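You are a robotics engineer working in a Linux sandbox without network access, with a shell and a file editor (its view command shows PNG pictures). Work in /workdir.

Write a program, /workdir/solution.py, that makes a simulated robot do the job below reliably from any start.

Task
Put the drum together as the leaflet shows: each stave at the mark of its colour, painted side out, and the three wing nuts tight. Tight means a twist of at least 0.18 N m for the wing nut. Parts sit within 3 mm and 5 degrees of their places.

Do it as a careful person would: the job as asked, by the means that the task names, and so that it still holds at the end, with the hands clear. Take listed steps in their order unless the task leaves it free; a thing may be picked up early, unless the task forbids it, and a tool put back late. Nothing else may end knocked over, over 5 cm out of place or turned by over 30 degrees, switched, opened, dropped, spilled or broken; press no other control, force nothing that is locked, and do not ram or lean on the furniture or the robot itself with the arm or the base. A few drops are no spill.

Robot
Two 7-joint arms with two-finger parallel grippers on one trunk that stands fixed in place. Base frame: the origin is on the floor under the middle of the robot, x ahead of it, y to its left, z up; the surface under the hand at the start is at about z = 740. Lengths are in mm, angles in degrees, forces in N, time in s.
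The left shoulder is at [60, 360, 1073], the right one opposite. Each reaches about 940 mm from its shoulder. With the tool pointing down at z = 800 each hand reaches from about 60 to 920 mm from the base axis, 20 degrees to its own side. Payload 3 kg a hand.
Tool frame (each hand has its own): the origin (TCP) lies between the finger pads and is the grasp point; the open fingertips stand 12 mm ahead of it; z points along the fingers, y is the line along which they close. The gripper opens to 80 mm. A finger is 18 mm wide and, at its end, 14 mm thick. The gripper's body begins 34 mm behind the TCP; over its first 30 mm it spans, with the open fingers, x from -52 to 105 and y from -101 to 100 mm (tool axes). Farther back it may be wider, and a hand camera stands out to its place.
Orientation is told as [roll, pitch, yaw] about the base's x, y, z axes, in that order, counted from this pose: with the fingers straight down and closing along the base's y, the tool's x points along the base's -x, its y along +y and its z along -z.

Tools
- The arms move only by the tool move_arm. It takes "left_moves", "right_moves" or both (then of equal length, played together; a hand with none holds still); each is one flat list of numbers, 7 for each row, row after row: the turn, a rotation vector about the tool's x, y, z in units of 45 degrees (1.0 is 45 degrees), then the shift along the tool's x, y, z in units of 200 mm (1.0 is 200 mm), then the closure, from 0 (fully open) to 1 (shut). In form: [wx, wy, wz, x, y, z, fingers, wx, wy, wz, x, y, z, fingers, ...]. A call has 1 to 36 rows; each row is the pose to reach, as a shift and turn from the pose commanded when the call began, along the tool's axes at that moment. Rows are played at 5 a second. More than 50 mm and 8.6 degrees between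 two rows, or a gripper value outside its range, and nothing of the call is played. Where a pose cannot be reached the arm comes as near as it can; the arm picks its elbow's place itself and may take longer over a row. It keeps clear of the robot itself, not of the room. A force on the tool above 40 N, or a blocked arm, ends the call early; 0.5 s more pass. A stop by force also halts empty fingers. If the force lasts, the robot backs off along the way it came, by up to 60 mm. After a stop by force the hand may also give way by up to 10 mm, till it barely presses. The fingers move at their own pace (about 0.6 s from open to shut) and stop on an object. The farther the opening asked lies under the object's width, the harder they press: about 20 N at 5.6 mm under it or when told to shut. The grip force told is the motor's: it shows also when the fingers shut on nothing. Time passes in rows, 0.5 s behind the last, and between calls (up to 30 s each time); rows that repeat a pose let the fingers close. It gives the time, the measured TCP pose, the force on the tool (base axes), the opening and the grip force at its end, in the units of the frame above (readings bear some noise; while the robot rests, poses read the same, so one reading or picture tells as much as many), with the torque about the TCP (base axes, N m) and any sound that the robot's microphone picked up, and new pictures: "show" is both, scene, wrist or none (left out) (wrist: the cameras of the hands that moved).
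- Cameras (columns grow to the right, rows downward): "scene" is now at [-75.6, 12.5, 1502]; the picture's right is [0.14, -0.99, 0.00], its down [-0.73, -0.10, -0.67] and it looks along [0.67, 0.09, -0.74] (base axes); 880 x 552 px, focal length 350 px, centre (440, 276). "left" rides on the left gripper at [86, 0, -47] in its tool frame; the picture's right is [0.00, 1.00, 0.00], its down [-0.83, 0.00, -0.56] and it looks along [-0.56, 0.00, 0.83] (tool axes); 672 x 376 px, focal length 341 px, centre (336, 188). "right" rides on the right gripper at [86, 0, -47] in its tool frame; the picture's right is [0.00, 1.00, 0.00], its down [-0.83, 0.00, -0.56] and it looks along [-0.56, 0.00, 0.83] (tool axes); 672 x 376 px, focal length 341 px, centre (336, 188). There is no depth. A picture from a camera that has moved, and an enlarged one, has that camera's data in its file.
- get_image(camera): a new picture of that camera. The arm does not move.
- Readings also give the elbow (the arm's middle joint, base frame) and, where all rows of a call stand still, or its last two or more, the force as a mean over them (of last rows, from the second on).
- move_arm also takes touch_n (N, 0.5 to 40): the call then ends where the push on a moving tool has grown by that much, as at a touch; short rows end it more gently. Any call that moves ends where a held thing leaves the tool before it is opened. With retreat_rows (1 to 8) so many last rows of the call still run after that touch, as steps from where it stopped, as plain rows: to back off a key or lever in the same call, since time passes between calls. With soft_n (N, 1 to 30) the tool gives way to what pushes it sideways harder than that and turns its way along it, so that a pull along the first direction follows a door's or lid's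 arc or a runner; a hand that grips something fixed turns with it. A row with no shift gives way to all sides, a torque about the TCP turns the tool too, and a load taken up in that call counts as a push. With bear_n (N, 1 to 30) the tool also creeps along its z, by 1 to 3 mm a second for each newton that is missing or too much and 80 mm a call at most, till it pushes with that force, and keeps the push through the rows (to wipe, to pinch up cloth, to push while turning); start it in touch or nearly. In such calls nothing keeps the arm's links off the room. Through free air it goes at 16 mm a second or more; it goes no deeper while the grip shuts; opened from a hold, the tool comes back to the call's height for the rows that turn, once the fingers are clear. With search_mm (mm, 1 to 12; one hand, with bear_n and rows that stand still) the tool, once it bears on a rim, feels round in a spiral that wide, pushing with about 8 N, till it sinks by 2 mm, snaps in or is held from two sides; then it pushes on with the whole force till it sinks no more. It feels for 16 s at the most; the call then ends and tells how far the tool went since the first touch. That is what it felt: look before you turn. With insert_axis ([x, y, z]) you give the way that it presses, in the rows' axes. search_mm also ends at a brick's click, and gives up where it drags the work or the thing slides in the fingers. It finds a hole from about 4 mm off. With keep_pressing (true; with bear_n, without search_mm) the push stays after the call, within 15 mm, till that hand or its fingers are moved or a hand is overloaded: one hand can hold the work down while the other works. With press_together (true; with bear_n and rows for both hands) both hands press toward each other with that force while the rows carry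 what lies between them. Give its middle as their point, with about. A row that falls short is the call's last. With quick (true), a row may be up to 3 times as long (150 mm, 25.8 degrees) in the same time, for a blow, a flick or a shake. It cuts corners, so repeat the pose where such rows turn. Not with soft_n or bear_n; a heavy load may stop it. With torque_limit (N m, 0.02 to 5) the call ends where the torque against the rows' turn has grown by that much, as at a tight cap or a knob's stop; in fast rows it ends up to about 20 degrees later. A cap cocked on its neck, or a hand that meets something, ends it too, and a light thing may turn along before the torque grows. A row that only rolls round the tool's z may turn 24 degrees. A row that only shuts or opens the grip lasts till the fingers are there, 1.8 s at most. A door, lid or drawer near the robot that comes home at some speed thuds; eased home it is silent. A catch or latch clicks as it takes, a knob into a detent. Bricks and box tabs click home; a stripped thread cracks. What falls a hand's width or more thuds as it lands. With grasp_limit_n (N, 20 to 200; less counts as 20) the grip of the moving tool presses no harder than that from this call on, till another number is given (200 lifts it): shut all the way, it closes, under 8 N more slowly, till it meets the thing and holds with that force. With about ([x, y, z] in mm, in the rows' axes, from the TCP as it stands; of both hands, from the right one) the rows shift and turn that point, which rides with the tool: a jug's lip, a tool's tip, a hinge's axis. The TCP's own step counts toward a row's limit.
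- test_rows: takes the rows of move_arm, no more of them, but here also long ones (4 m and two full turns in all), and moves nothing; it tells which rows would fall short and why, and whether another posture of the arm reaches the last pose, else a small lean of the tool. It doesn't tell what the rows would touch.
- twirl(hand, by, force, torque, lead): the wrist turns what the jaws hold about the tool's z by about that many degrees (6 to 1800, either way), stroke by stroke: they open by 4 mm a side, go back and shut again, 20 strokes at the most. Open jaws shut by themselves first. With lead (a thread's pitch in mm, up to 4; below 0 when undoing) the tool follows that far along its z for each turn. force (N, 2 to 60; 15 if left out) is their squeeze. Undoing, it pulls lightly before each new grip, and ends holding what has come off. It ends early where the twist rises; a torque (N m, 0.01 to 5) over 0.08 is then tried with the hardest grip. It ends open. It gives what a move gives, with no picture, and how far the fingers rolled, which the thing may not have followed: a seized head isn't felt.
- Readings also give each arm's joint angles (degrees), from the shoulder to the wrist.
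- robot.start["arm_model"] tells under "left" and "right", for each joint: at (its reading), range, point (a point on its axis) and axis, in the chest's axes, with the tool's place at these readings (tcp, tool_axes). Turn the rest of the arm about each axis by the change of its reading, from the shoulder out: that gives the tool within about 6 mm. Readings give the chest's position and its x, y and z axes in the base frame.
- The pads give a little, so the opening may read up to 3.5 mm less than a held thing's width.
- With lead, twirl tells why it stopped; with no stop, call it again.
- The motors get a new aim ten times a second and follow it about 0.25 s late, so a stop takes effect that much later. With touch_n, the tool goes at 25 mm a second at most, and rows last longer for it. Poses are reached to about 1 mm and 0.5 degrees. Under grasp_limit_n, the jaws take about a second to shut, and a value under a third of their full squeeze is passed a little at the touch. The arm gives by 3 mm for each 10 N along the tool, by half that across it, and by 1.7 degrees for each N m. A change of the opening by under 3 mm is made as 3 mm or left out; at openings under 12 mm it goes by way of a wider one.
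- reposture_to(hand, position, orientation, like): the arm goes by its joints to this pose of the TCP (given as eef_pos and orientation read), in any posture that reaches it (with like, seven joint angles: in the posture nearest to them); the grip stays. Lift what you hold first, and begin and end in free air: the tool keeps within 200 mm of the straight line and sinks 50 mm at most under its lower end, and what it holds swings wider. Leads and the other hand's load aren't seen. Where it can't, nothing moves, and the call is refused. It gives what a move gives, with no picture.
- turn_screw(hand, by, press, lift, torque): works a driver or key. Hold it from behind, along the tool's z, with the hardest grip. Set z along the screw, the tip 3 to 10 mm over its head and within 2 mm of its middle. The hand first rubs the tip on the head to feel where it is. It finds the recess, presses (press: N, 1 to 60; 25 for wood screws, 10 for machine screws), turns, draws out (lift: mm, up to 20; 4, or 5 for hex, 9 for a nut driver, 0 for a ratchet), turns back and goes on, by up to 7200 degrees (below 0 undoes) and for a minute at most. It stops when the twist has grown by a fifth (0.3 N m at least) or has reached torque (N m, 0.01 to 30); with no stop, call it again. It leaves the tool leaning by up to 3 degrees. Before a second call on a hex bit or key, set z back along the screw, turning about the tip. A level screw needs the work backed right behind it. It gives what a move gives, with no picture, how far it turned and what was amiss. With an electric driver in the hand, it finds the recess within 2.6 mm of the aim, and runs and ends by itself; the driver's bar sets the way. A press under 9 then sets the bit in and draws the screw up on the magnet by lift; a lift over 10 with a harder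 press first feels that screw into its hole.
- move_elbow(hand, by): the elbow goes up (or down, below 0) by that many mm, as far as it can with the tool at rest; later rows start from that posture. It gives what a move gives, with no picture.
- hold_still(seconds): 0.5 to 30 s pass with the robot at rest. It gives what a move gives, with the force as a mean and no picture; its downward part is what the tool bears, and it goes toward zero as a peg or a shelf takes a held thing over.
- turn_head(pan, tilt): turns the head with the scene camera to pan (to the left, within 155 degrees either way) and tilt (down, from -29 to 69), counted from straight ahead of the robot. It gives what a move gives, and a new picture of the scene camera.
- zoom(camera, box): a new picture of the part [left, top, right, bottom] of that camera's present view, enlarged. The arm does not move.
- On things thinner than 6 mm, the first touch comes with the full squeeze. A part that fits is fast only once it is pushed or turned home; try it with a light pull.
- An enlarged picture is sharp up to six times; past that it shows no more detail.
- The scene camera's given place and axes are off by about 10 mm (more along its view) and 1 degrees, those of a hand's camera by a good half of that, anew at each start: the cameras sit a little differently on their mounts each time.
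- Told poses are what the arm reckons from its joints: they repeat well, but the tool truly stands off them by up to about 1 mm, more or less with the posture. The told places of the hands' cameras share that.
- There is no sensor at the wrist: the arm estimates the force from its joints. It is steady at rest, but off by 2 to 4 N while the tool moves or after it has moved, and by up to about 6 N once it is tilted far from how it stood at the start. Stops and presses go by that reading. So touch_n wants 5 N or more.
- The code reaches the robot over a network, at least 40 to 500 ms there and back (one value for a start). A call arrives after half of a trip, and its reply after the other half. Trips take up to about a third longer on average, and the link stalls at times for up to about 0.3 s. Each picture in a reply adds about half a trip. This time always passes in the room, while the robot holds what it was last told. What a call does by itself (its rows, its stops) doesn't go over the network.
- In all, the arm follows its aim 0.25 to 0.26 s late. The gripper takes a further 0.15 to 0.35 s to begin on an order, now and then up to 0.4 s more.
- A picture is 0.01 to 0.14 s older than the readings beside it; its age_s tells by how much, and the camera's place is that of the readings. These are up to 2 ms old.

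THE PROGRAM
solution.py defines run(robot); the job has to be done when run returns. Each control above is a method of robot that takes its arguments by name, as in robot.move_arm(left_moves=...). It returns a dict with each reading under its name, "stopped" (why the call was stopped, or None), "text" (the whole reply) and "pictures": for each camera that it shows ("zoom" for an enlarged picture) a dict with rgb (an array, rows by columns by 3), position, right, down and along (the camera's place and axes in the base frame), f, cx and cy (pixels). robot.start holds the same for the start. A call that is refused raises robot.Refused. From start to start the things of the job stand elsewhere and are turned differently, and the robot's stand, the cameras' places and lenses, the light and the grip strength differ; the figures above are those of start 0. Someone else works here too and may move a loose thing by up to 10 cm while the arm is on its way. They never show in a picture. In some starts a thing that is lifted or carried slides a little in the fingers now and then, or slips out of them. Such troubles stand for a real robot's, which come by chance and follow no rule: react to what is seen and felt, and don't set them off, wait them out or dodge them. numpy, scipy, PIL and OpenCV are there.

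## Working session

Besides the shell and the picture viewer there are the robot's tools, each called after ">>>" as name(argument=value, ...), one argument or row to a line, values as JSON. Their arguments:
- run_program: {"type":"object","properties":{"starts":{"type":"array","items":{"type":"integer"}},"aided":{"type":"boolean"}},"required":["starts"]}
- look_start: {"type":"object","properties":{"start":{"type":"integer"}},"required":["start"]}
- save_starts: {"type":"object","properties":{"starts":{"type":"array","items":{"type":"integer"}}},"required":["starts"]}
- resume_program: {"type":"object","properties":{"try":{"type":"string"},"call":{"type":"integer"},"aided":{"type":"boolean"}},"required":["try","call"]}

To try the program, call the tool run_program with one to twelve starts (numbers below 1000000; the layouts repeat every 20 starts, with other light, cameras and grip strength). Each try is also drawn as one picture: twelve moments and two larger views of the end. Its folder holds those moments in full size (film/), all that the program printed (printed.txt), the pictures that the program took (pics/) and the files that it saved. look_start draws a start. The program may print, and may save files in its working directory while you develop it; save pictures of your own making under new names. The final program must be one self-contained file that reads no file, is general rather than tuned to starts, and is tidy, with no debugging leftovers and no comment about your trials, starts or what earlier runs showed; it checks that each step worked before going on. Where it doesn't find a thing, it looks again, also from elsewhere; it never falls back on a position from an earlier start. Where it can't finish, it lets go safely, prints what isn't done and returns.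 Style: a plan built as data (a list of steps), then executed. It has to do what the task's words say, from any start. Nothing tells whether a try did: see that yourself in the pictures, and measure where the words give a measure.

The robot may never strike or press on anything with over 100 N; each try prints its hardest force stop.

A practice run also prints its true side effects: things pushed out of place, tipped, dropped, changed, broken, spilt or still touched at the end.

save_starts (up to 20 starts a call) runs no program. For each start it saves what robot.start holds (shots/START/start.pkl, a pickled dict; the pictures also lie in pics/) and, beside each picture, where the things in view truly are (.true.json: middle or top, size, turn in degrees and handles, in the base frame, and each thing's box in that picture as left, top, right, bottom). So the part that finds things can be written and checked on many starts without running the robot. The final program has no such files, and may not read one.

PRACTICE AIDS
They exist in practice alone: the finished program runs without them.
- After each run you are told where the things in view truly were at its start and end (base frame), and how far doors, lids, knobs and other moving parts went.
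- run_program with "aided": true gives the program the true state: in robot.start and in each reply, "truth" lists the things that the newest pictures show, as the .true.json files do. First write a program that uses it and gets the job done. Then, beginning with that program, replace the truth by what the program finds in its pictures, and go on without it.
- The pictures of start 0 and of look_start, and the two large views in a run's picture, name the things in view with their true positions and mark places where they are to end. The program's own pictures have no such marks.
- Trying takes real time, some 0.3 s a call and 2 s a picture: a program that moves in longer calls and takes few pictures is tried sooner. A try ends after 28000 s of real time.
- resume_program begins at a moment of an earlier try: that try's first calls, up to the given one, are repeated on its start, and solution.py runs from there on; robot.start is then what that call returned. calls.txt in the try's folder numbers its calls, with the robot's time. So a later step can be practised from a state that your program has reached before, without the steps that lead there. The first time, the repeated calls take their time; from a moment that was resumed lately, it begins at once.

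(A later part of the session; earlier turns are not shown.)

```bash
cd /workdir && cat src/g_moves.py
```

```text
# ---------------------------------------------------------------- grasps and routes

WING_HEIGHT, WING_SPAN, WINGS_OPEN = 19.0, 39.3, 54.0


class Grasp:
    """The tool's pose in a part's frame, the opening to come with, and the width that the fingers then meet.

    In a flush one the fingertips go down till they touch what the part lies on.
    """

    def __init__(self, tool, opening, width, cost=0.0, flush=False):
        self.tool, self.opening, self.width, self.cost, self.flush = tool, opening, width, cost, flush


def upright_grasps(point, yaws, leans, opening, width, cost=0.0):
    """Grasps along the part's z with the TCP at the point, leaning about the line of closing."""
    return [Grasp(pose(point, downward(yaw) @ turn(lean * Y)), opening, width, cost + abs(lean) / 90)
            for yaw in yaws for lean in leans]


def wall_grasps(radius, height, opening, width, bearings):
    return [g for b in bearings for g in upright_grasps(polar(radius, b, height), (b - 90, b + 90), [0], opening, width)]


def low_grasps(part, point, yaws, leans, floor, opening, width, cost=0.0, flush=False):
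    """Grasps that close level through the point, with the fingers as far down as the floor lets them."""
    out = []
    for yaw, lean in itertools.product(yaws, leans):
        axes = downward(yaw) @ turn(lean * Y)
        tool = pose(apply(part.pose, point), axes) @ shift(x=3.3 * np.sign(round(axes[2, 0], 3)))
        lowest = tool[2, 3] + 12 * axes[2, 2] - 9 * abs(axes[2, 0])
        depth = max((floor + (1 if flush else 2) - lowest) / -axes[2, 2], 1.5)
        if depth < 9.5:
            out.append(Grasp(inv(part.pose) @ backed(tool, depth), opening, width, cost + abs(lean) / 150, flush))
    return out


def stave_grasps(stave, floor):
    """By the faces at its top end, or else across its width."""
    out = upright_grasps([0, 0, -4], (0, 180), (0, -12, 12, -26, 26, -40, 40), 26, 10.5)
    if abs(stave.pose[2, 2]) > 0.99:
        return out
    up = Y * np.sign(stave.pose[2, 1])
    for down, way, lean in itertools.product((88, 66, 44, 104, 22), (-1, 1), (0, -22, 22, -40, 40)):
        axes = np.column_stack([way * Z, np.cross(-up, way * Z), -up]) @ turn(lean * Y)
        tool = pose([0, 1.4, -down], axes)
        tips = apply(stave.pose @ tool, grid([-9, 9], [-46, 46], 12))[:, 2].min()
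        depth = max((floor + 1 - tips) / max(-(stave.pose @ tool)[2, 2], 0.1), 3)
        if depth < 10.5:
            out.append(Grasp(backed(tool, depth), 62, 46, abs(lean) / 60 + abs(down - 70) / 100, depth > 3))
    return out


def nut_grasps(nut, floor):
    """By the tips of its wings; the other way serves only to fetch it nearer."""
    leans = (0, -9, 9, -24, 24, -45, 45)
    if abs(nut.pose[2, 2]) > 0.7:
        yaws = heading(nut.pose[:, 1]) + np.array([90, 270])
        return low_grasps(nut, 17.5 * Z, yaws, leans, floor, WINGS_OPEN, WING_SPAN) \
            + low_grasps(nut, 6 * Z, yaws + 90, leans, floor, 34, 16.5, 1)
    yaws, roll = heading(nut.pose[:, 2]) + np.array([0, 180]), abs(nut.pose[2, 1])
    return low_grasps(nut, 17.5 * Z, yaws, leans[:3] if roll > 0.12 else leans, floor, WINGS_OPEN, WING_SPAN - 3 * roll, 0, True) \
        + low_grasps(nut, 10 * Z, yaws + 90, leans, floor, 42, 18, 1)


def buffer_grasps(buffer, floor):
    leans = (0, -12, 12, -26, 26, -45, 45)
    if abs(buffer.pose[2, 2]) > 0.7:
        return low_grasps(buffer, 6 * Z, span(180, 30)[1:], leans, floor, 34, 19)
    yaws = heading(buffer.pose[:, 2]) + np.array([0, 180])
    return low_grasps(buffer, 6 * Z, yaws, leans, floor, 36, 19) + low_grasps(buffer, 6 * Z, yaws + 90, leans, floor, 30, 11.5, 1)


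WALL_GRASPS = {
    "ring": wall_grasps(67.3, 21, 40, 21, span(180, 15)[1:]),
    "head": wall_grasps(73.4, 24, 20, 6.5, span(180, 15)[1:]),
    "hoop": wall_grasps(82.4, 19, 18, 5, [b + 120 * k for b in (30, 45, 60, 75, 90) for k in range(3)]),
}


class Planner:
    """Chooses hands, grasps and ways that keep clear of all that is known."""

    def __init__(self, rig, bench):
        self.rig, self.bench = rig, bench

    def strain(self, hand, tool, opening, part=None, hover=40):
        """How awkward it is to come to that pose and to leave it; infinite where it cannot be done."""
        arm, floor = self.rig.arms[hand], self.bench.floor
        twist, stretch = abs(arm.wrist(tool)), max(arm.stretch(tool), arm.stretch(raised(tool, min(hover, 40))))
        if twist > 152 or max(stretch, arm.stretch(raised(tool, hover))) > 706 or tool[2, 2] > -0.45:
            return np.inf
        cloud, tree = self.bench.obstacles(part)
        gaps, low = hand_gaps(tool, opening, cloud, floor)
        fingers, body = gaps[:4].min(), min(gaps[4:].min(), low[4:].min())
        if fingers < 0.7 or body < 4 or low[:4].min() < 0.3:
            return np.inf
        joints = arm.posture(tool)
        room = -1 if joints is None else arm.gap(joints, tree, floor)
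        if room < 8:
            return np.inf
        return (np.exp(-fingers / 5) + 2 * np.exp(-body / 10) + 2 * np.exp(-room / 20) + (twist / 150) ** 4
                + (max(stretch - 640, 0) / 66) ** 2 + angle(tool[:3, 2], -Z) / 120)

    def grasps(self, part):
        if part.kind in WALL_GRASPS:
            return WALL_GRASPS[part.kind]
        return {"stave": stave_grasps, "nut": nut_grasps, "buffer": buffer_grasps}[part.kind](part, self.bench.level_under(part))

    def picks(self, part):
        """The ways to take the part, as (cost, hand, grasp), the easiest first."""
        picks = [(grasp.cost + self.strain(hand, part.pose @ grasp.tool, grasp.opening, part), hand, grasp)
                 for grasp in self.grasps(part) for hand in HANDS]
        return sorted((p for p in picks if p[0] < np.inf), key=lambda p: p[0])

    def room_along(self, hand, path, opening):
        """The least room that the hand, the arm and what is held have along the path."""
        arm, held, floor = self.rig.arms[hand], self.rig.held[hand], self.bench.floor
        (cloud, tree), joints, least = self.bench.obstacles(), self.rig.joints(hand), np.inf
        load = apply(held.pose, held.shape.cloud[::3]) if held else None
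        for tool in path:
            joints = arm.solve(tool, joints, 20)
            if joints is None:
                return -np.inf
            least = min(least, np.min(hand_gaps(tool, opening, cloud, floor)), arm.gap(joints, tree, floor) + 8)
            if held:
                points = apply(tool, load)
                least = min(least, tree.query(points, distance_upper_bound=60)[0].min(), points[:, 2].min() - floor)
        return least

    def travel(self, hand, goal, opening=None):
        """Goes up as far as is needed, across, and down to the pose."""
        rig, arm, start = self.rig, self.rig.arms[hand], self.rig.tool(hand)
        width = max(rig.opening(hand), opening or 0)
        ways = []
        for height in max(start[2, 3], goal[2, 3]) + np.arange(0, 360, 20):
            if ways and height > 1200:
                break
            first, last = (self.drawn_in(arm, raised(frame, height - frame[2, 3])) for frame in (start, goal))
            for stops in [first, last], [first, self.midway(arm, first, last), last]:
                across = [first] + [f for a, b in zip(stops, stops[1:]) for f in arm.between(a, b, 20, 8)]
                ways.append((self.room_along(hand, across, width), stops))
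                if ways[-1][0] > -np.inf:
                    break
            if ways[-1][0] > 20:
                break
        room, stops = max(ways, key=lambda w: w[0])
        if room < 6:
            raise Trouble(f"there is no way for the {hand} arm")
        rig.move(hand, *stops, goal, opening=opening, step=30 if rig.held[hand] else 40)

    @staticmethod
    def drawn_in(arm, tool):
        """The pose, moved toward the shoulder if the arm would be stretched."""
        excess = max(arm.stretch(tool) - 700, 0)
        return pose(1.2 * excess * unit((arm.points[0] - at(tool)) * [1, 1, 0])) @ tool

    @staticmethod
    def midway(arm, first, last):
        """A pose half way at a comfortable distance from the shoulder, with the tool upright."""
        middle = level(arm.between(first, last, norm(at(last) - at(first)) / 2 + 1, 400)[0] @ spin(X, 180)) @ spin(X, 180)
        way = (at(middle) - arm.points[0]) * [1, 1, 0]
        return pose(unit(way) * (np.clip(norm(way), 480, 620) - norm(way))) @ middle

    def parking(self, hand):
        return pose([380, 600 * self.rig.arms[hand].side, 1100], downward(0))

    def parked(self, hand):
        return norm(at(self.parking(hand)) - at(self.rig.tool(hand))) < 20

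    def park(self, hand):
        if not self.parked(hand):
            self.travel(hand, self.parking(hand))

    def call_up(self, hand):
        """Makes room for that hand."""
        self.park(other(hand))


class Move:
    """One carry: a hand takes the part with a grasp and brings it to the goal, a pose of the part.

    It ends in the seat or on the table. With a second grasp, the other hand takes the part over on the way.
    """

    def __init__(self, cost, part, hand, grasp, goal, seats, second=None):
        self.cost, self.part, self.hand, self.grasp = cost, part, hand, grasp
        self.goal, self.seats, self.second = goal, seats, second


def cheapest(moves):
    return min((m for m in moves if m and m.cost < np.inf), key=lambda m: m.cost, default=None)


class Router:
    """Finds how a part gets to its seat: straight, from hand to hand, or by way of the table."""

    def __init__(self, planner):
        self.planner, self.rig, self.bench = planner, planner.rig, planner.bench

    def first_move(self, step):
        """The next move for the step. What lies on the base is cleared first, and a stray stave is used first."""
        loose = [p for p in self.bench.parts if p.known and not p.placed]
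        wanted = [p for p in loose if p.name == step.name]
        strays = sorted((p for p in wanted if not self.bench.in_rack(p)), key=self.bench.on_base, reverse=True)
        for part in loose:
            if part not in strays[:1] and self.bench.on_base(part):
                for move in self.stagings(part, self.planner.picks(part)):
                    return move
        for parts, stops in itertools.product((strays, [p for p in wanted if p not in strays]), range(3)):
            move = cheapest([self.route(step, part, stops) for part in parts])
            if move:
                return move
        raise Trouble(f"the {step.name} cannot be taken where it is" if wanted else f"the {step.name} is not to be found")

    def route(self, step, part, stops):
        picks = self.planner.picks(part)
        if not stops:
            return self.straight(step, part, picks) or self.passed_on(step, part, picks)
        before = part.pose
        for move in itertools.islice(self.stagings(part, picks), 16):
            part.pose = self.settled(part, move.goal)
            onward = self.route(step, part, stops - 1)
            part.pose = before
            if onward and onward.cost < 4:
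                return move
        return None

    def seating(self, step, part, hand, grasp, known):
        """The (cost, goal) of the easiest way to set the part in with that grasp."""
        best = (np.inf, None)
        for turned in step.turns:
            goal = self.bench.base.pose @ step.seat @ spin(Z, turned)
            if step.kind == "buffer" and grasp.tool[2, 2] > 0:
                goal = goal @ shift(z=12) @ spin(X, 180)
            tool = raised(goal @ grasp.tool, step.short + 1.5)
            if angle(tool[:3, 2], -Z) > step.lean or (step.kind == "nut" and grasp.opening != WINGS_OPEN):
                continue
            key = hand, (np.round(tool[:3], 2) + 0.0).tobytes()
            if key not in known:
                known[key] = self.planner.strain(hand, tool, grasp.width + 8, part, step.above)
                if step.kind == "nut":
                    known[key] += abs(self.rig.arms[hand].wrist(tool) - 115) / 20
            best = min(best, (known[key], goal), key=lambda b: b[0])
        return best

    def straight(self, step, part, picks):
        best, known = None, {}
        for cost, hand, grasp in picks:
            if best and cost > best.cost - 0.2:
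                break
            more, goal = self.seating(step, part, hand, grasp, known)
            best = cheapest([best, Move(cost + more, part, hand, grasp, goal, True)])
        return best

    def passed_on(self, step, part, picks):
        """For a stave that is taken across its width, well below its top and with the camera toward its tenon."""
        moves, known = [], {}
        for cost, hand, grasp in picks:
            if step.kind == "stave" and grasp.tool[2, 3] < -75 and grasp.tool[2, 0] < -0.9:
                meeting = self.meeting(hand, grasp.tool)
                for second in stave_grasps(part, self.bench.floor)[:14]:
                    more, goal = self.seating(step, part, other(hand), second, known)
                    more += self.planner.strain(other(hand), meeting @ second.tool, second.opening, part)
                    moves.append(Move(cost + second.cost + more - 0.5, part, hand, grasp, goal, True, second))
        return cheapest(moves)

    def meeting(self, giver, tool):
        """The stave's pose for the handing over: aslant, with its top toward the hand that takes it."""
        side = self.rig.arms[other(giver)].side
        along = unit([0, side, 1])
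        face = unit([0, -side, 1]) * -np.sign(tool[1, 2])
        return pose([470, 30 * side, self.bench.floor + 340], np.column_stack([np.cross(face, along), face, along]))

    def attitudes(self, part, grasp):
        """How the part may be turned when it is put down, as (cost, axes)."""
        axes = part.pose[:3, :3]
        if part.kind == "stave":
            return [(0, turn(swing(axes[:, 1] * np.sign(axes[2, 1]), Z)) @ axes)]
        if part.kind in WALL_GRASPS or abs(axes[2, 2]) > 0.7:
            return [(0, turn(swing(axes[:, 2] * np.sign(axes[2, 2]), Z)) @ axes)]
        closing = (part.pose @ grasp.tool)[:3, 1]
        turned = [turn(closing * a) @ axes for a in (-90, -78, -64, 64, 78, 90)]
        tilts = [min(angle(a[:, 2], Z), angle(a[:, 2], -Z) if part.kind == "buffer" else 180) for a in turned]
        return [(tilt / 30, a) for tilt, a in zip(tilts, turned) if tilt < 30] + [(4, axes)]

    def settled(self, part, goal):
        """How the part comes to rest when it is let go in that pose."""
        if part.kind == "stave" or abs(goal[2, 2]) < 0.7:
            return goal
        rest = resting(part.shape, turn(swing(goal[:3, 2] * np.sign(goal[2, 2]), Z)) @ goal[:3, :3], self.bench.floor)
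        return pose(middle_of(part, goal) * [1, 1, 0]) @ rest

    def racking(self, part, hand, grasp):
        """The easiest move that stands a stave in a free slot of the rack, or None."""
        goals = [slot @ spin(Z, turned) for slot in self.bench.rack_slots() for turned in (0, 180)
                 if part.kind == "stave" and not self.bench.taken(part, slot)]
        return cheapest(Move(self.planner.strain(hand, raised(goal @ grasp.tool, 1), grasp.opening, part, 140),
                             part, hand, grasp, goal, False) for goal in goals)

    def stagings(self, part, picks):
        """Moves to the rack or to free spots of the table, the easiest for each spot first."""
        if not self.bench.in_rack(part):
            yield from filter(None, (self.racking(part, hand, grasp) for _, hand, grasp in picks[:3]))
        room = {"stave": 72, "ring": 85, "head": 92, "hoop": 112}.get(part.kind, 40)
        for spot in self.bench.free_spots(room, part):
            moves = []
            for cost, hand, grasp in picks[:14]:
                for more, axes in self.attitudes(part, grasp):
                    if not any(m.cost < cost + more - 1.5 for m in moves):
                        for goal in spread_out(resting(part.shape, axes, self.bench.floor), spot[None], span(180, 45)[1:]):
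                            strain = self.planner.strain(hand, raised(goal @ grasp.tool, 1), grasp.opening, part)
                            moves += [Move(cost + more + strain, part, hand, grasp, goal, False)] if strain < np.inf else []
            kept = []
            for move in sorted(moves, key=lambda m: m.cost):
                if len(kept) < 4 and all(norm(turn_of(inv(k.goal) @ move.goal)) > 40 for k in kept):
                    kept.append(move)
                    yield move
```

```bash
cd /workdir && cat src/h_work.py
```

```text
# ---------------------------------------------------------------- the work

TIGHT, TORQUE_LIMIT = 0.33, 0.55
NUT_SEAT, NUT_START = 191.0, 196.0
OVER_NUT = pose(15.5 * Z, FINGERS_DOWN)
ANY_WAY = span(180, 15)[1:]


class Step:
    """One line of the plan: an action of the worker's, and for a part its seat, a pose in the base's frame.

    entry is how far above the seat the part first meets what takes it, above how far it is held to be
    aimed, and short how far it may be let go. turns are the turns about its axis that leave it
    the same, and lean is how far the tool may lean meanwhile.
    """

    def __init__(self, action, kind, seat=None, entry=0.0, above=50.0, short=0.0, turns=(0,), lean=20.0, colour=None):
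        self.action, self.kind, self.colour = action, kind, colour
        self.seat, self.entry, self.above, self.short, self.turns, self.lean = seat, entry, above, short, turns, lean
        self.part, self.done = None, False

    @property
    def name(self):
        return f"{self.colour} {self.kind}" if self.colour else self.kind

    def fits(self, part, base):
        """Whether the part is in this step's seat. A nut may be anywhere on its thread."""
        local = inv(base.pose @ self.seat) @ part.pose
        off = middle_of(part, local) - part.shape.cloud.mean(0)
        if self.kind == "nut":
            off[2] -= np.clip(off[2], NUT_SEAT - NUT_START, 0)
        upright = abs(local[2, 2]) if self.kind == "buffer" else local[2, 2]
        turned = min(abs(wrap(heading(local[:, 0]) - a)) for a in self.turns)
        return part.name == self.name and norm(off) < 3.5 and upright > 0.995 and turned < 8


def make_plan(marks):
    """The leaflet's steps, in its order. marks are the colours at the base's nine slots."""
    slots = [spin(Z, 20 + 40 * k - 90) @ shift(0, SLOT_RADIUS + 0.15, BASE_HEIGHT + STAVE_LENGTH) for k in range(9)]
    rods = [polar(ROD_RADIUS, 120 * k) for k in range(3)]
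    return [
        *(Step("place", "stave", slot, entry=TENON, above=154, lean=42, colour=colour)
          for colour in ("red", "white", "blue") for slot, mark in zip(slots, marks) if mark == colour),
        Step("place", "ring", shift(z=140), entry=6.4, above=34, turns=ANY_WAY),
        Step("place", "head", shift(z=154), entry=7, above=34, turns=ANY_WAY),
        Step("place", "hoop", shift(z=163), entry=24, above=50, short=6, turns=(0, 120, 240)),
        *(Step("place", "buffer", pose(rod + 179 * Z), entry=21, above=46, turns=ANY_WAY, lean=28) for rod in rods),
        *(Step("place", "nut", pose(rod + NUT_START * Z), entry=4, above=30, turns=ANY_WAY, lean=3) for rod in rods),
        Step("tighten", "nuts"),
    ]


class Worker:
    def __init__(self, robot):
        self.rig = Rig(robot)
        self.bench = Bench(self.rig)
        self.planner = Planner(self.rig, self.bench)
        self.router = Router(self.planner)
        self.plan, self.origin, self.idle = [], None, {hand: [] for hand in HANDS}

    # ---- looking

    def prepare(self):
        """Finds the base, sets the three cameras right on it, finds the parts and makes the plan."""
        rig, bench = self.rig, self.bench
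        for hand in HANDS:
            start = rig.tool(hand)
            rig.move(hand, raised(start, max(1100 - start[2, 3], 0)), self.planner.parking(hand), step=45)
        wide, overview = rig.look_wide(), bench.overview()
        if find_base(overview, bench.base) < SHOWS["base"]:
            raise Trouble("the base is not in sight")
        seen_base = bench.base.pose
        bench.base.pose = level(raised(seen_base, TABLE - seen_base[2, 3]))
        for hand in "right", "left":
            self.planner.call_up(hand)
            target, views = at(bench.base.pose) + BASE_HEIGHT * Z, []
            for yaw, aside, opening in (-45, -90, 80), (-20, 110, 30), (45, 90, 55), (20, -110, 15):
                axes = downward(heading(target - rig.arms[hand].points[0]) + yaw)
                rig.move(hand, pose(target - axes @ apply(CAMERA, [aside, 0, 345]), axes), opening=opening)
                views.append(rig.look(hand))
            bench.calibrate(hand, views)
        bench.take_stock(wide, overview, seen_base)
        self.plan = make_plan(bench.marks)

    def look_round(self, spot):
        """Pictures of a spot from two sides, by the nearer hand."""
        rig, views = self.rig, []
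        hand = min(HANDS, key=lambda h: norm(rig.arms[h].points[0] - spot))
        self.planner.call_up(hand)
        for yaw in -65, 65:
            axes = downward(heading(spot - rig.arms[hand].points[0]) + yaw)
            tool = pose(spot - axes @ apply(CAMERA, (self.bench.floor + 350 - spot[2]) * Z), axes)
            self.planner.travel(hand, self.planner.drawn_in(rig.arms[hand], tool), 80)
            views.append(rig.look(hand))
        return views

    def survey(self):
        """Looks at all things anew, seeks those that are not where they were, and notes which steps still hold."""
        bench = self.bench
        self.clear_hands()
        overview = bench.overview()
        bench.track_base(overview)
        bench.track_rack(overview)
        latest = [step.kind for step in self.plan if step.done][-1:]
        covered = [step.part for step in self.plan if step.done and step.kind not in latest]
        likely = [middle_of(p)[:2] for p in bench.missing() if norm(middle_of(p)[:2]) > 200][:1] + [at(bench.base.pose)[:2]]
        for k, spot in enumerate(likely + list(grid([480, 720], [-280, 20, 320]))):
            if k >= len(likely) and not bench.missing():
                break
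            views = [overview] + self.look_round(np.r_[spot, bench.floor + 40])
            bench.review(views, [p for p in bench.parts if p not in covered])
            bench.find_missing(views, spot + [[-230], [230]])
            if k == len(likely) - 1:
                bench.find_missing([overview])
        for step in self.plan:
            if step.action == "place" and step.part not in covered:
                step.part = next((p for p in bench.bodies if step.fits(p, bench.base)), None)
                step.done = step.part is not None
        for part in bench.parts:
            part.placed = any(step.part is part for step in self.plan)

    def sight(self, hand, part):
        """Measures the base and the held part in one pair of pictures."""
        rig, bench = self.rig, self.bench
        load = apply(rig.where(part), part.shape.cloud)
        close, scene = rig.look(hand), rig.look_at(np.concatenate([bench.drum_outline(), load]))
        bench.track_base(scene, close)
        bench.track_held([close, scene], part)

    # ---- taking and leaving

    def pick(self, move):
        """Takes the part. Tells whether it was where the move was planned for."""
        rig, bench, planner = self.rig, self.bench, self.planner
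        hand, part, planned = move.hand, move.part, move.part.pose
        planner.call_up(hand)
        planner.travel(hand, backed(planned @ move.grasp.tool, 38), move.grasp.opening)
        bench.relocate(rig.look(hand), part)
        if displacement(part, planned) > 7:
            return False
        grasp = min(planner.grasps(part), key=lambda g: np.abs((g.tool - move.grasp.tool)[:3] * [30, 30, 30, 1]).sum())
        tool = part.pose @ grasp.tool
        rig.move(hand, backed(tool, 26))
        if rig.feel_way(hand, tool, 4) > 2.5:
            rig.move(hand, backed(tool, 38))
            raise Trouble(f"something is in the way of the fingers at the {part.name}")
        if grasp.flush:
            rig.feel_way(hand, raised(tool, -4), 1, 5)
        if abs(rig.set_fingers(hand, 0) - grasp.width) > 3:
            rig.set_fingers(hand, grasp.opening)
            rig.move(hand, backed(tool, 38))
            raise Trouble(f"the fingers missed the {part.name}")
        self.origin = part.pose
        self.take(hand, part, grasp)
        if rig.feel_way(hand, raised(rig.tool(hand), 24), 5, 10) > 4:
            rig.feel_way(hand, tool)
            self.let_go(hand, grasp.opening)
            raise Trouble(f"the {part.name} does not come away")
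        return True

    def take(self, hand, part, grasp):
        self.rig.take(hand, part)
        part.pose = shift(y=-(part.pose @ grasp.tool)[1, 3]) @ part.pose

    def let_go(self, hand, opening):
        self.rig.release(hand)
        self.rig.set_fingers(hand, opening)
        self.rig.move(hand, backed(self.rig.tool(hand), 38), step=12)

    def put_down(self, hand, part, goal, opening):
        rig = self.rig
        self.planner.travel(hand, raised(goal @ inv(part.pose), 25))
        self.bench.track_held([rig.look(hand)], part)
        rig.feel_way(hand, raised(goal @ inv(part.pose), 7), 4)
        rig.feel_way(hand, raised(goal @ inv(part.pose), -3), 1, 5)
        rig.move(hand, raised(rig.tool(hand), 1))
        self.let_go(hand, opening)
        part.pose = self.router.settled(part, goal)

    def clear_hands(self):
        """Puts back what the hands hold, and parks them."""
        for hand, part in self.rig.held.items():
            if part:
                grasp = Grasp(inv(part.pose), min(self.rig.opening(hand) + 14, 80), self.rig.opening(hand))
                move = self.router.racking(part, hand, grasp)
                try:
                    self.put_down(hand, part, move.goal if move else self.origin, grasp.opening)
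                except Trouble:
                    if part.hand:
                        self.rig.feel_way(hand, raised(self.rig.tool(hand), -300), 5)
                        self.let_go(hand, grasp.opening)
                    part.known = False
        for hand in sorted(HANDS, key=lambda h: -self.rig.tool(h)[2, 3]):
            self.planner.park(hand)

    def hand_over(self, giver, part, grasp):
        rig, bench, taker = self.rig, self.bench, other(giver)
        self.planner.travel(giver, self.router.meeting(giver, inv(part.pose)) @ inv(part.pose))
        bench.track_held([rig.look(giver)], part)
        rig.move(taker, backed(rig.where(part) @ grasp.tool, 150), backed(rig.where(part) @ grasp.tool, 38), opening=grasp.opening)
        bench.track_held([rig.look(taker)], part)
        tool = rig.where(part) @ grasp.tool
        if rig.feel_way(taker, tool, 4) > 3 or abs(rig.set_fingers(taker, 0) - grasp.width) > 3:
            rig.set_fingers(taker, grasp.opening)
            rig.move(taker, backed(tool, 150))
            raise Trouble(f"the {taker} hand missed the {part.name}")
        rig.release(giver)
        self.take(taker, part, grasp)
        rig.set_fingers(giver, 66)
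        rig.move(giver, backed(rig.tool(giver), 120), step=15)
        self.planner.park(giver)

    # ---- the steps

    def insert(self, hand, part, step, seat):
        """Brings the held part over its seat and lowers it in, trying round about where it meets an edge."""
        rig, bench = self.rig, self.bench
        outward = seat[:3, 1] * 6 if step.kind == "stave" else np.zeros(3)

        def aim(rise, aside=np.zeros(3)):
            return raised(bench.base.pose @ pose(aside) @ seat @ inv(part.pose), rise)

        for _ in range(3):
            self.planner.travel(hand, aim(step.above, outward))
            self.sight(hand, part)
            if norm((at(aim(step.above, outward)) - at(rig.tool(hand)))[:2]) < 12:
                break
        rig.move(hand, aim(step.above - 8, outward))
        points = part.shape.cloud[abs(part.shape.cloud[:, 2] - part.shape.cloud[:, 2].min()) < 1]
        for nudge in [(0, 0), (0, 0), *polar(0.9, [0, 180, 90, 270])[:, :2], *polar(1.7, span(180, 45)[1:])[:, :2]]:
            if rig.feel_way(hand, aim(step.entry + 9, outward), 5) > 4:
                raise Trouble(f"the {part.name} met something on its way down")
            self.sight(hand, part)
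            aside = seat[:3, :2] @ nudge
            rig.settle(hand, aim(step.entry + 3, aside), apply(part.pose, points))
            rig.feel_way(hand, raised(rig.tool(hand), -7), 1)
            proud = (rig.tool(hand) - aim(0))[2, 3]
            if proud < step.entry - 2:
                rig.feel_way(hand, raised(rig.tool(hand), -proud - 4), 2, 9)
                proud = (rig.tool(hand) - aim(0))[2, 3]
            if proud < min(step.short + 3, step.entry - 2):
                return
            rig.move(hand, raised(rig.tool(hand), step.entry + 8 - proud), step=6)
        raise Trouble(f"the {part.name} does not go in")

    def place(self, step):
        """Brings a part for the step one move nearer to its seat."""
        bench, move = self.bench, self.router.first_move(step)
        hand, part, grasp, seat = move.hand, move.part, move.grasp, inv(bench.base.pose) @ move.goal
        if not self.pick(move):
            return
        if not move.seats:
            return self.put_down(hand, part, move.goal, grasp.opening)
        if move.second:
            self.hand_over(hand, part, move.second)
            hand, grasp = other(hand), move.second
        self.insert(hand, part, step, seat)
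        if step.kind == "nut":
            self.start_nut(hand, part)
        else:
            self.let_go(hand, grasp.width + 10)
            part.pose = bench.base.pose @ seat
        step.part, step.done, part.placed = part, True, True
        if step.kind == "nut":
            self.run_down(hand, part)
            self.leave_nut(hand, part)
        self.check_seat(hand, part)

    def check_seat(self, hand, part):
        close = self.rig.look(hand)
        if part.kind == "nut" or not self.bench.seated([close], part):
            self.bench.track_base(self.rig.look_at(self.bench.drum_outline()), close)
            if not self.bench.seated([close], part):
                raise Trouble(f"the {part.name} does not sit right")

    # ---- the nuts

    def start_nut(self, hand, nut):
        """Turns the nut, which sits on the rod's tip, onto the thread and lets go."""
        self.rig.roll(hand, 250, 12, bear_n=5)
        self.rig.release(hand)
        nut.pose = level(nut.pose)
        self.rig.set_fingers(hand, WINGS_OPEN)

    def grip_barrel(self, hand, nut):
        """Takes the nut by its barrel, with the wings between the fingers, which drive them where the barrel slips.

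        Returns how far the wrist can turn from there.
        """
        rig, arm = self.rig, self.rig.arms[hand]
        tool = min(nut.pose @ spin(Z, [68, 248]) @ OVER_NUT, key=lambda t: abs(arm.wrist(t) - 55))
        if abs(arm.wrist(tool) - arm.wrist(rig.tool(hand))) > 10:
            rig.roll(hand, arm.wrist(rig.tool(hand)) - arm.wrist(tool), 22)
        rig.move(hand, tool)
        if not 13 < rig.set_fingers(hand, 0) < 30:
            rig.set_fingers(hand, WINGS_OPEN)
            raise Trouble("the fingers missed a nut's barrel")
        return 150 + arm.wrist(tool)

    def stroke(self, hand, nut, by, each):
        turned, stopped = self.rig.roll(hand, by, each, torque_limit=TORQUE_LIMIT)
        nut.pose = raised(nut.pose, -PITCH * turned / 360) @ spin(Z, -turned)
        return stopped

    def run_down(self, hand, nut):
        """Turns the nut down till it nearly meets the buffer."""
        stopped = False
        while not stopped and (slack := 360 * (nut.pose[2, 3] - self.bench.floor - NUT_SEAT - 0.3) / PITCH) > 30:
            stopped = self.stroke(hand, nut, min(slack, self.grip_barrel(hand, nut)), 20)
            self.rig.set_fingers(hand, WINGS_OPEN)

    def pull_tight(self, hand, nut):
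        """Turns the nut bit by bit till the wrist has borne the full twist twice. Returns the turn, or None."""
        rig, turned, room, twists = self.rig, 0, 0, [0.2]
        while turned < 720 and sum(twist >= TIGHT for twist in twists[-4:]) < 2:
            if room < 15:
                rig.set_fingers(hand, WINGS_OPEN)
                self.idle[hand].append(rig.moment(hand)[2])
                room = self.grip_barrel(hand, nut)
            by = 15 if max(twists[-2:]) < 0.17 else 5
            stopped = self.stroke(hand, nut, by, 4)
            twists.append(TORQUE_LIMIT if stopped else rig.moment(hand)[2] - np.median(self.idle[hand]))
            turned, room = turned + by, room - by
        rig.set_fingers(hand, WINGS_OPEN)
        return turned if turned < 720 else None

    def reach_nut(self, nut):
        """Brings the open fingers of the handier hand round the wings of a nut on its rod. Returns that hand."""
        rig, planner = self.rig, self.planner
        ways = [(planner.strain(hand, tool, WINGS_OPEN, nut) + planner.parked(hand), hand, tool)
                for hand in HANDS for tool in nut.pose @ spin(Z, [0, 180]) @ OVER_NUT]
        _, hand, tool = min(ways, key=lambda w: w[0])
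        grasp = inv(nut.pose) @ tool
        planner.call_up(hand)
        planner.travel(hand, backed(tool, 42), WINGS_OPEN)
        self.idle[hand].append(rig.moment(hand)[2])
        self.check_seat(hand, nut)
        if rig.feel_way(hand, nut.pose @ grasp, 4) > 3:
            raise Trouble("something is in the way of the fingers at a nut")
        return hand

    def leave_nut(self, hand, nut):
        """Lifts the open fingers off, and turns the hand so that its camera faces the wings."""
        rig, wrist = self.rig, self.rig.arms[hand].wrist
        tools = [t for t in nut.pose @ spin(Z, [0, 180]) @ OVER_NUT if abs(wrist(t)) < 150]
        tool = min(tools, key=lambda t: abs(wrist(t) - wrist(rig.tool(hand))))
        rig.move(hand, backed(rig.tool(hand), 20), backed(tool, 42))
        self.idle[hand].append(rig.moment(hand)[2])

    def tighten(self, step):
        """Goes round the nuts till all three are found tight one after the other."""
        firm = 0
        for nut in [s.part for s in self.plan if s.kind == "nut"] * 5:
            hand = self.reach_nut(nut)
            self.run_down(hand, nut)
            turned = self.pull_tight(hand, nut)
            self.leave_nut(hand, nut)
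            firm = firm + 1 if turned and turned < 50 else 0
            if firm == 3:
                step.done = True
                return
        raise Trouble("the nuts do not get tight")

    # ---- the whole job

    def do(self, step):
        for _ in range(8):
            getattr(self, step.action)(step)
            if step.done:
                return
        raise Trouble(f"the {step.name} does not get to its place")

    def carry_out(self):
        """Works through the plan. After a trouble it looks anew, till that has been in vain too often."""
        furthest = in_vain = 0
        for attempt in range(20):
            try:
                if attempt:
                    self.survey()
                for step in self.plan:
                    if not step.done:
                        self.do(step)
                return
            except Trouble as trouble:
                print(trouble)
            done = sum(step.done for step in self.plan)
            furthest, in_vain = max(furthest, done), 1 if done > furthest else in_vain + 1
            if in_vain > 5:
                return


def run(robot):
    worker = Worker(robot)
    worker.prepare()
    worker.carry_out()
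    worker.clear_hands()
    print("not done:", [step.name for step in worker.plan if not step.done])
```

```bash
cd /workdir && sed -n 290,325p src/c_vision.py; cat rp.py dv.py lq.py ed.py; python lq.py 038_start7 'survey call 81' 80
```

```text
                thing.pose = varied(first[k], free[thing][0], state[6 * k:6 * k + 6])


def resting(shape, axes, floor):
    """The pose over the origin in which the shape, turned like this, touches the floor."""
    middle = axes @ shape.cloud.mean(0)
    return pose([-middle[0], -middle[1], floor - (shape.cloud @ axes[2]).min()], axes)


def spread_out(rests, places, yaws):
    """Each of the poses in rests, turned about the upright by each yaw and moved to each place."""
    turned = (spin(Z, np.asarray(yaws, float))[:, None] @ np.reshape(rests, (1, -1, 4, 4))).reshape(-1, 4, 4)
    return (pose(np.column_stack([places[:, :2], np.zeros(len(places))]))[:, None] @ turned).reshape(-1, 4, 4)


def middle_of(body, frame=None):
    return apply(body.pose if frame is None else frame, body.shape.cloud.mean(0))


def landmarks(body):
    """Points that tell the body's poses apart, but for turns that leave it the same."""
    middle, size = body.shape.cloud.mean(0), np.ptp(body.shape.cloud, axis=0)
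    ways = np.diag(size) / 2
    return middle + (ways[2:] * size[0] / size[2] if body.kind in ROUND else ways) * np.array([[[1]], [[-1]]])


def displacement(body, frame):
    """How far the body is from that pose, at the worst of its landmarks."""
    return float(np.linalg.norm(apply(body.pose, landmarks(body)) - apply(frame, landmarks(body)), axis=-1).max())


def sharpen(views, body, spread, others, reaches=(3, 1.5, 0.8)):
    """Fits one body about its middle and tells how well it then shows."""
    fit(views, [body], {body: (pose(middle_of(body)), spread)}, others, reaches)
    return support(views, body, others)

"""offline replay: from rp import *; R=Replay(run); w=R.worker(step) ..."""
OFFLINE=True; STOP=99; STATE=''; PATCH=''
exec(open('/workdir/dv.py').read())
exec(open('/workdir/hooks.py').read())
import zlib
class End(Exception): pass
class Replay:
    class Refused(Exception): pass
    def __init__(s,run):
        s.run=run if run.startswith('/') else '/workdir/runs/'+run; s.calls=[]
        with open(s.run+'/calls.pkl','rb') as f:
            s._start=pickle.load(f)
            while True:
                try: s.calls.append(pickle.load(f))
                except Exception: break
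        s.files=sorted(glob.glob(s.run+'/pics/*.png')); s.crc={}; s.n=0; s.i=0
        c=s.run+'/crc.pkl'
        if os.path.exists(c): s.crc=pickle.load(open(c,'rb'))
        else:
            for f in s.files: s.crc[zlib.crc32(np.ascontiguousarray(np.array(Image.open(f).convert('RGB'))).tobytes())]=f
            pickle.dump(s.crc,open(c,'wb'))
        s.start=s.fill(s._start); s.n=s._start.get('first',0); s.calls=[('none',{},s._start)]*s.n+s.calls
    def fill(s,o):
        if isinstance(o,dict): return {k:((np.array(Image.open(s.crc[v[1]]).convert('RGB')) if v[1] in s.crc else np.zeros((552,880,3),np.uint8)) if k=='rgb' else s.fill(v)) for k,v in o.items()}
        return o
    def __getattr__(s,name):
        if name.startswith('_'): raise AttributeError(name)
        def call(**k):
            if s.n>=len(s.calls): raise End('no more calls')
            nm,kk,r=s.calls[s.n]
            if nm!=name: raise End(f'call {s.n+1} differs: {nm} vs {name}')
            s.n+=1
            if isinstance(r,str): raise s.Refused(r)
            return s.fill(r)
        return call
    def states(s): return sorted(os.path.basename(f) for f in glob.glob(s.run+'/state_*.bin'))
    def worker(s,name):
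        f=sorted(glob.glob(s.run+f'/state_{name}*.bin'))[0]; w=_undump(open(f,'rb').read(),s); s.n=int(f[-8:-4]); _replan(w); w.rig.reading=s.reading(s.n); return w
    def reading(s,n):
        while n>0 and (isinstance(s.calls[n-1][2],str) or 'left_eef_pos' not in s.calls[n-1][2]): n-=1
        return s.calls[n-1][2] if n else s.start
    def view(s,w,n):
        """the picture of call n, with the worker's mounts"""
        nm,k,r=s.calls[n-1]; w.rig.reading=s.reading(n); r=s.fill(r); cam=list(r['pictures'])[0]
        return w.rig.view(r['pictures'][cam],'scene' if cam=='zoom' else cam)
    def mosaic(s,w,n):
        """the overview whose first tile is call n"""
        tiles=[]; m=n
        while m<=len(s.calls) and s.calls[m-1][0]=='zoom' and abs(np.diff(s.calls[m-1][1]['box'][::2])[0]-220)<1e-6: tiles.append(s.calls[m-1]); m+=1
        ys=sorted({t[1]['box'][1] for t in tiles}); rows=[[s.fill(t[2])['pictures']['zoom'] for t in tiles if t[1]['box'][1]==y] for y in ys]
        w.rig.reading=s.reading(n)
        return w.rig.view(dict(rows[0][0],rgb=np.vstack([np.hstack([t['rgb'] for t in r]) for r in rows])),'scene')
    def list(s,a=0,b=9999):
        print(' '.join(f"{i+1}:{c[1].get('camera','')[:1].upper() if c[0]=='get_image' else 'Z'}" for i,c in enumerate(s.calls) if c[0] in('zoom','get_image') and a<=i+1<=b))
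import json, glob, time, pickle, sys, os
from PIL import Image
for _f in sorted(glob.glob('/workdir/src/*.py')): exec(compile(open(_f).read(),_f,'exec'))
import dev
from dev import load, save, mosaic_of
np.set_printoptions(precision=2,suppress=True,linewidth=170)
def overlay(v,bodies,others=(),s=2,crop=True,col=(0,255,0),pad=25,maxw=1000,fingers=False):
    pts=[]
    for b in list(bodies)+(v.fingers if fingers else []):
        e=v.showing(b,list(others)+list(bodies)); pts.append(v.project(apply(v.carrier(b)@b.pose,e[:,0])))
    pts=np.concatenate(pts); lo=np.zeros(2,int); hi=v.size
    if crop and len(pts): lo=np.maximum(pts.min(0)-pad,0).astype(int); hi=np.minimum(pts.max(0)+pad,v.size).astype(int)
    s=maxw/max(hi[0]-lo[0],(hi[1]-lo[1])*1.2)
    im=cv2.resize(v.rgb[lo[1]:hi[1],lo[0]:hi[0]],None,fx=s,fy=s,interpolation=cv2.INTER_CUBIC)
    im=(255*(im/255.)**.75).astype(np.uint8)
    for u in pts: cv2.circle(im,tuple(np.round(((u-lo)*s-.5)*16).astype(int).tolist()),18,col,-1,cv2.LINE_AA,4)
    return im
def mount(e):
    m=Mount(); m.pose=pose(e[:3],turn(e[3:6])); return m
def six(T): return np.r_[at(T),turn_of(T)]
NOM=pose([86,0,-47.2],np.column_stack([[0,1,0],[-.8274,0,-.5616],[-.5616,0,.8274]]))
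def hview(f,m,w=None):
    c=load(f); v=View(c,m); h='left' if 'left' in f else 'right'
    return View(c,m,{h:v.told@inv(NOM)},{h:w} if w is not None else None)
def tune(make,P,data,refit=None,reaches=(2,1.5,1,.7,.7,.7)):
    """data: list of (view, body, others); make(**P)->shape"""
    keys=list(P)
    for reach in reaches:
        sh=make(**P)
        for v,b,o in data: b.shape=sh
        if refit: refit()
        D=[]
        for k in keys:
            s2=make(**{**P,k:P[k]+1e-4}); D.append((s2.edges[:,0]-sh.edges[:,0])/1e-4)
        D=np.stack(D,1); idx={tuple(e[:2].ravel().round(6)):i for i,e in enumerate(sh.edges)}
        A=[];B=[];W=[]
        for v,b,o in data:
            e=v.showing(b,o)
            if not len(e): continue
            ii=[idx[tuple(x[:2].ravel().round(6))] for x in e]
            px,ac,off,w,wd=edge_candidates(v,b,e,reach)
            F=v.carrier(b)@b.pose
            J=np.stack([((v.project(apply(F,e[:,0]+1e-3*D[ii,k]))-px)*ac).sum(1)/1e-3 for k in range(len(keys))],1)
            sh_=w*np.exp(-.5*(off/(wd[:,None]*.45))**2); sh_/=sh_.sum(1,keepdims=True)+.15
            A.append(J); W.append(sh_.sum(1)); B.append((sh_*off).sum(1))
        A=np.concatenate(A);W=np.concatenate(W);B=np.concatenate(B)
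        N=A.T@(A*W[:,None])+np.eye(len(keys))*.5
        d=np.linalg.solve(N,A.T@B)
        for k,x in zip(keys,d): P[k]+=x
    print({k:round(float(x),2) for k,x in P.items()}); print('last',d.round(2))
    return P
RUNS=sorted(glob.glob('/workdir/runs/015_start*')+glob.glob('/workdir/runs/016_start*'),key=lambda r:int(r.split('start')[1]))
def truths(s):
    T={}
    for f in glob.glob(f'/workdir/shots/{s%20}/pics/*.true.json'):
        for t in json.load(open(f))['things']: T[(t['name'],tuple(t['centre']))]=t
    return list(T.values())
"""lq.py run [pattern-to-start] [n lines] [-a: with moves]"""
import sys,re
a=[x for x in sys.argv[1:] if x not in('-a',)]; L=open(f'/workdir/runs/{a[0]}/log.txt').read().split('\n'); pat=a[1] if len(a)>1 else ''; n=int(a[2]) if len(a)>2 else 60
i=next((k for k,l in enumerate(L) if re.search(pat,l)),len(L)); c=0
for l in L[i:]:
    if l.startswith('  #') and '-a' not in sys.argv: continue
    if '-a' not in sys.argv and re.match(r'  (track_base|track_held|find_missing \[\])',l): continue
    l=re.sub(r"'(left|right)_mean force: \[[^\]]*\]',? ?",'',l).replace('[]','')
    l=re.sub(r"stopped in row (\d+) \(\w+ hand\): the force on the tool changed by as much as was asked[^\"']*",r'TOUCH@\1',l)
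    l=re.sub(r' M \[[^\]]*\]','',l.replace("'touch_n': ",'T').replace(', ',' ')); l=re.sub(r'\s+',' ',l).replace('[ ','[').replace(' ]',']').replace('.0 ',' ').replace('.0]',']').replace('. ',' ').replace('.]',']')
    print(l.strip()[:170]); c+=1
    if c>=n: break
def sub(f,a,b,c=1):
    f=f if '.' in f else [x for x in __import__('glob').glob('/workdir/src/*.py') if x.split('/')[-1].startswith(f)][0]
    s=open(f).read(); assert a in s,(f,a); assert c==0 or s.count(a)==1,('many',a); open(f,'w').write(s.replace(a,b))
== survey call 81 t 214.4
track_rack [742.84 277.92 738.9 0.14 0.08 96.34] [742.84 277.92 738.9 0.14 0.08 96.34] (0.6s)
spot ring 0.61 at [528.61 -200.19 738.62] moved [0.06 0.07 -0.07] [-0.01 -0.04 0] (0.3s)
spot hoop 0.7 at [524.45 289.63 739.22] moved [0.18 0.07 -0.08] [0 -0.1 0.01] (0.2s)
spot head 0.56 at [722.46 -208.22 739.04] moved [0.53 0.01 -0.37] [0.11 -0.12 -0] (0.3s)
spot buffer 0.73 at [702.41 -337.26 738.59] moved [0.67 -0.26 -0.58] [-0.03 -0.11 0] (0.1s)
spot buffer 0.62 at [455.52 -342.41 739.01] moved [-0 0.02 -0.01] [0.08 -0.01 -0] (0.2s)
spot buffer 0.8 at [761.5 -326.55 738.99] moved [-0.05 0.01 -0.04] [-0.01 0.06 -0] (0.1s)
spot nut 0.3 at [662.78 -357.84 738.89] moved [-0.02 0.06 -0.02] [0.31 0.12 0.52] (0.2s)
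spot nut 0.31 at [834.86 -343.1 747.32] moved [0.13 -0.08 -0.02] [0.02 -0.06 -0.35] (0.2s)
spot blue stave 0.68 at [796.51 205.14 879.37] moved [-0.01 -0.05 0.13] [0.06 -0.24 -0.74] (0.1s)
spot red stave 0.65 at [551.72 166.18 744.81] moved [0.34 0.09 -0.35] [0.02 -0.11 0.04] (0.2s)
spot white stave 0.73 at [703.93 194.69 880.91] moved [-0.44 -0.16 0.41] [0.07 -0.21 -0.02] (0.1s)
spot red stave 0.21 at [559.37 6.08 905.79] moved [0.56 0.62 0.33] [0.05 0.14 -4.76] (0.2s)
spot white stave 0.66 at [743.17 277.82 879.03] moved [-0.21 0.02 0.03] [-0.57 1.11 -1.22] (0.1s)
spot blue stave 0.68 at [695.99 272.42 879.91] moved [-0.43 -0.12 0.29] [0.09 -0.29 0.39] (0.1s)
spot white stave 0.66 at [780.48 360.53 878.87] moved [0.02 0.01 -0] [-0.08 -0.04 -0.37] (0.1s)
spot blue stave 0.8 at [734.19 355.34 878.94] moved [0.05 0 -0.03] [0.02 -0.01 0.11] (0.1s)
spot red stave 0.56 at [651.13 64.65 885.51] moved [0.28 0.58 0.1] [-0.07 -0.12 -0.45] (0.2s)
review ['nut' 'nut' 'red stave'] (3.0s)
find_missing [('nut' None) ('nut' None) ('red stave' None)] (14.6s)
spot ring 0.59 at [528.66 -200.24 738.66] moved [0.06 -0.05 0.04] [-0.04 -0.11 0] (0.5s)
spot hoop 0.71 at [524.31 289.57 739.31] moved [-0.15 -0.06 0.1] [0.01 0.1 -0.01] (0.2s)
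spot head 0.57 at [721.84 -208 739.11] moved [-0.62 0.22 0.07] [0.07 0.32 -0] (0.3s)
spot buffer 0.59 at [702.12 -337.17 738.74] moved [-0.29 0.09 0.15] [0.07 0.01 0] (0.1s)
spot buffer 0.63 at [455.47 -342.38 739.06] moved [-0.05 0.04 0.06] [0.06 -0.03 -0] (0.1s)
spot buffer 0.6 at [761.55 -326.56 738.95] moved [0.05 -0 -0.05] [0.1 0.08 -0] (0.1s)
spot nut 0.01 at [794.66 274.44 783.17] moved [2.49 2.69 0.05] [-0.28 -0.02 29.97] (0.2s)
spot nut 0.28 at [662.87 -357.99 738.84] moved [0.06 -0.1 -0.07] [-0.2 -0.02 -0.32] (0.2s)
spot nut 0.44 at [834.95 -343.07 747.35] moved [0.23 -0.05 0.02] [0.35 -0.28 -0.23] (0.2s)
spot blue stave 0.66 at [796.16 205.07 879.59] moved [-0.35 -0.07 0.22] [-0.01 0.07 0.06] (0.1s)
spot red stave 0.64 at [551.35 166.05 745.22] moved [-0.38 -0.14 0.42] [-0.09 0.17 0.03] (0.2s)
spot white stave 0.7 at [703.65 194.56 881.17] moved [-0.28 -0.12 0.27] [-0 0.07 0.09] (0.1s)
spot red stave 0.23 at [553.9 6 905.41] moved [-4.9 0.54 -0.04] [-0.18 0.54 -5.96] (0.2s)
spot white stave 0.63 at [743.32 277.9 878.93] moved [0.15 0.08 -0.1] [0.08 -0.62 -0.31] (0.1s)
spot blue stave 0.65 at [695.94 272.39 879.95] moved [-0.05 -0.02 0.04] [-0.06 0.03 0.37] (0.1s)
spot white stave 0.65 at [780.47 360.53 878.88] moved [-0.01 -0.01 0.01] [0.03 0.06 0.41] (0.1s)
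spot blue stave 0.8 at [734.22 355.36 878.91] moved [0.04 0.02 -0.03] [-0 0 0.01] (0.1s)
spot red stave 0.58 at [651.41 64.76 885.23] moved [0.56 0.69 -0.17] [-0.09 -0.1 -0.37] (0.2s)
review ['nut' 'nut' 'red stave'] (3.2s)
identify stave [556.24 6.05 885.56 -0.04 -0.07 92.78] z [-0 -0 1] y [-1 -0.05 -0] (0.0s)
find_missing [('nut' None) ('nut' None) ('red stave' [556 6 886 -0 -0 93])] (16.1s)
identify nut [612.89 -333.98 738.8 0.4 0.1 -0.39] z [0 -0.01 1] y [0.01 1 0.01] (0.0s)
identify nut [662.9 -357.96 738.78 0.09 -0.66 7.45] z [-0.01 -0 1] y [-0.13 0.99 0] (0.0s)
find_missing [('nut' [613 -334 739 0 0 -0]) ('nut' [663 -358 739 0 -1 7])] (4.6s)
survey ++----------------- (43.0s)
== step 2 red stave call 96 t 263.8
!! TROUBLE the red stave cannot be taken where it is
== survey call 96 t 263.8
track_rack [742.84 277.92 738.9 0.14 0.08 96.34] [742.84 277.92 738.9 0.14 0.08 96.34] (0.6s)
spot ring 0.63 at [528.55 -200.13 738.71] moved [-0.11 0.11 0.05] [0.01 0.1 0] (0.3s)
spot hoop 0.7 at [524.26 289.6 739.37] moved [-0.05 0.03 0.06] [-0.02 0 -0] (0.2s)
spot head 0.57 at [722.24 -208.18 739.17] moved [0.41 -0.18 0.07] [-0.27 -0.23 -0] (0.3s)
spot buffer 0.59 at [702.07 -337.08 738.8] moved [-0.05 0.09 0.06] [0.06 -0 0] (0.1s)
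spot buffer 0.63 at [455.44 -342.29 739.12] moved [-0.03 0.09 0.06] [0.04 -0.01 -0] (0.2s)
spot buffer 0.62 at [761.57 -326.51 738.94] moved [0.01 0.05 -0.01] [0.1 0.06 -0] (0.1s)
spot nut 0.34 at [612.94 -333.91 738.96] moved [0.04 0.07 0.16] [-0.24 -0.6 -0.26] (0.2s)
spot nut 0.33 at [662.95 -357.91 738.81] moved [0.05 0.05 0.03] [-0.07 -0.22 -0.09] (0.2s)
spot nut 0.52 at [834.86 -343.03 747.25] moved [-0.09 0.04 -0.1] [-0.3 0.21 0.07] (0.2s)
spot blue stave 0.67 at [795.78 205.01 879.78] moved [-0.38 -0.07 0.18] [0.35 -1.19 2.99] (0.1s)
spot red stave 0.67 at [551.29 166.23 745.25] moved [-0.06 0.18 0.03] [0.04 -0.05 -0.06] (0.2s)
spot white stave 0.71 at [703.41 194.53 881.37] moved [-0.24 -0.03 0.2] [0.07 -0.02 -0.09] (0.1s)
spot red stave 0.62 at [556.02 6.13 885.64] moved [-0.23 0.03 0.08] [-0.06 0.08 0.22] (0.2s)
spot white stave 0.64 at [743.38 278.01 878.88] moved [0.06 0.11 -0.05] [0.28 -0.66 0.97] (0.1s)
spot blue stave 0.66 at [695.94 272.46 879.94] moved [0 0.07 -0] [-0.02 -0.01 0.1] (0.1s)
spot white stave 0.67 at [780.45 360.63 878.89] moved [-0.03 0.1 0.01] [-0.02 -0.01 0.06] (0.1s)
spot blue stave 0.79 at [734.27 355.43 878.88] moved [0.04 0.08 -0.03] [-0 0 0] (0.1s)
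spot red stave 0.59 at [651.22 64.84 885.35] moved [0.36 0.72 -0.06] [-0.09 -0.09 -0.2] (0.2s)
review ['nut' 'nut'] (3.0s)
find_missing [('nut' None) ('nut' None)] (10.5s)
identify nut [612.82 -333.71 738.96 0.21 1.32 -179.94] z [-0 -0.01 1] y [0 -1 -0.01] (0.0s)
identify nut [662.8 -357.8 738.91 1.04 0.27 -172.54] z [-0.01 -0 1] y [0.13 -0.99 -0] (0.0s)
find_missing [('nut' [613 -334 739 0 1 -180]) ('nut' [663 -358 739 1 0 -173])] (4.3s)
survey ++----------------- (19.1s)
== step 2 red stave call 107 t 308.4
!! TROUBLE the red stave cannot be taken where it is
== survey call 107 t 308.4
track_rack [742.84 277.92 738.9 0.14 0.08 96.34] [742.84 277.92 738.9 0.14 0.08 96.34] (0.7s)
!! TROUBLE there is no way for the left arm
== survey call 116 t 341.8
```

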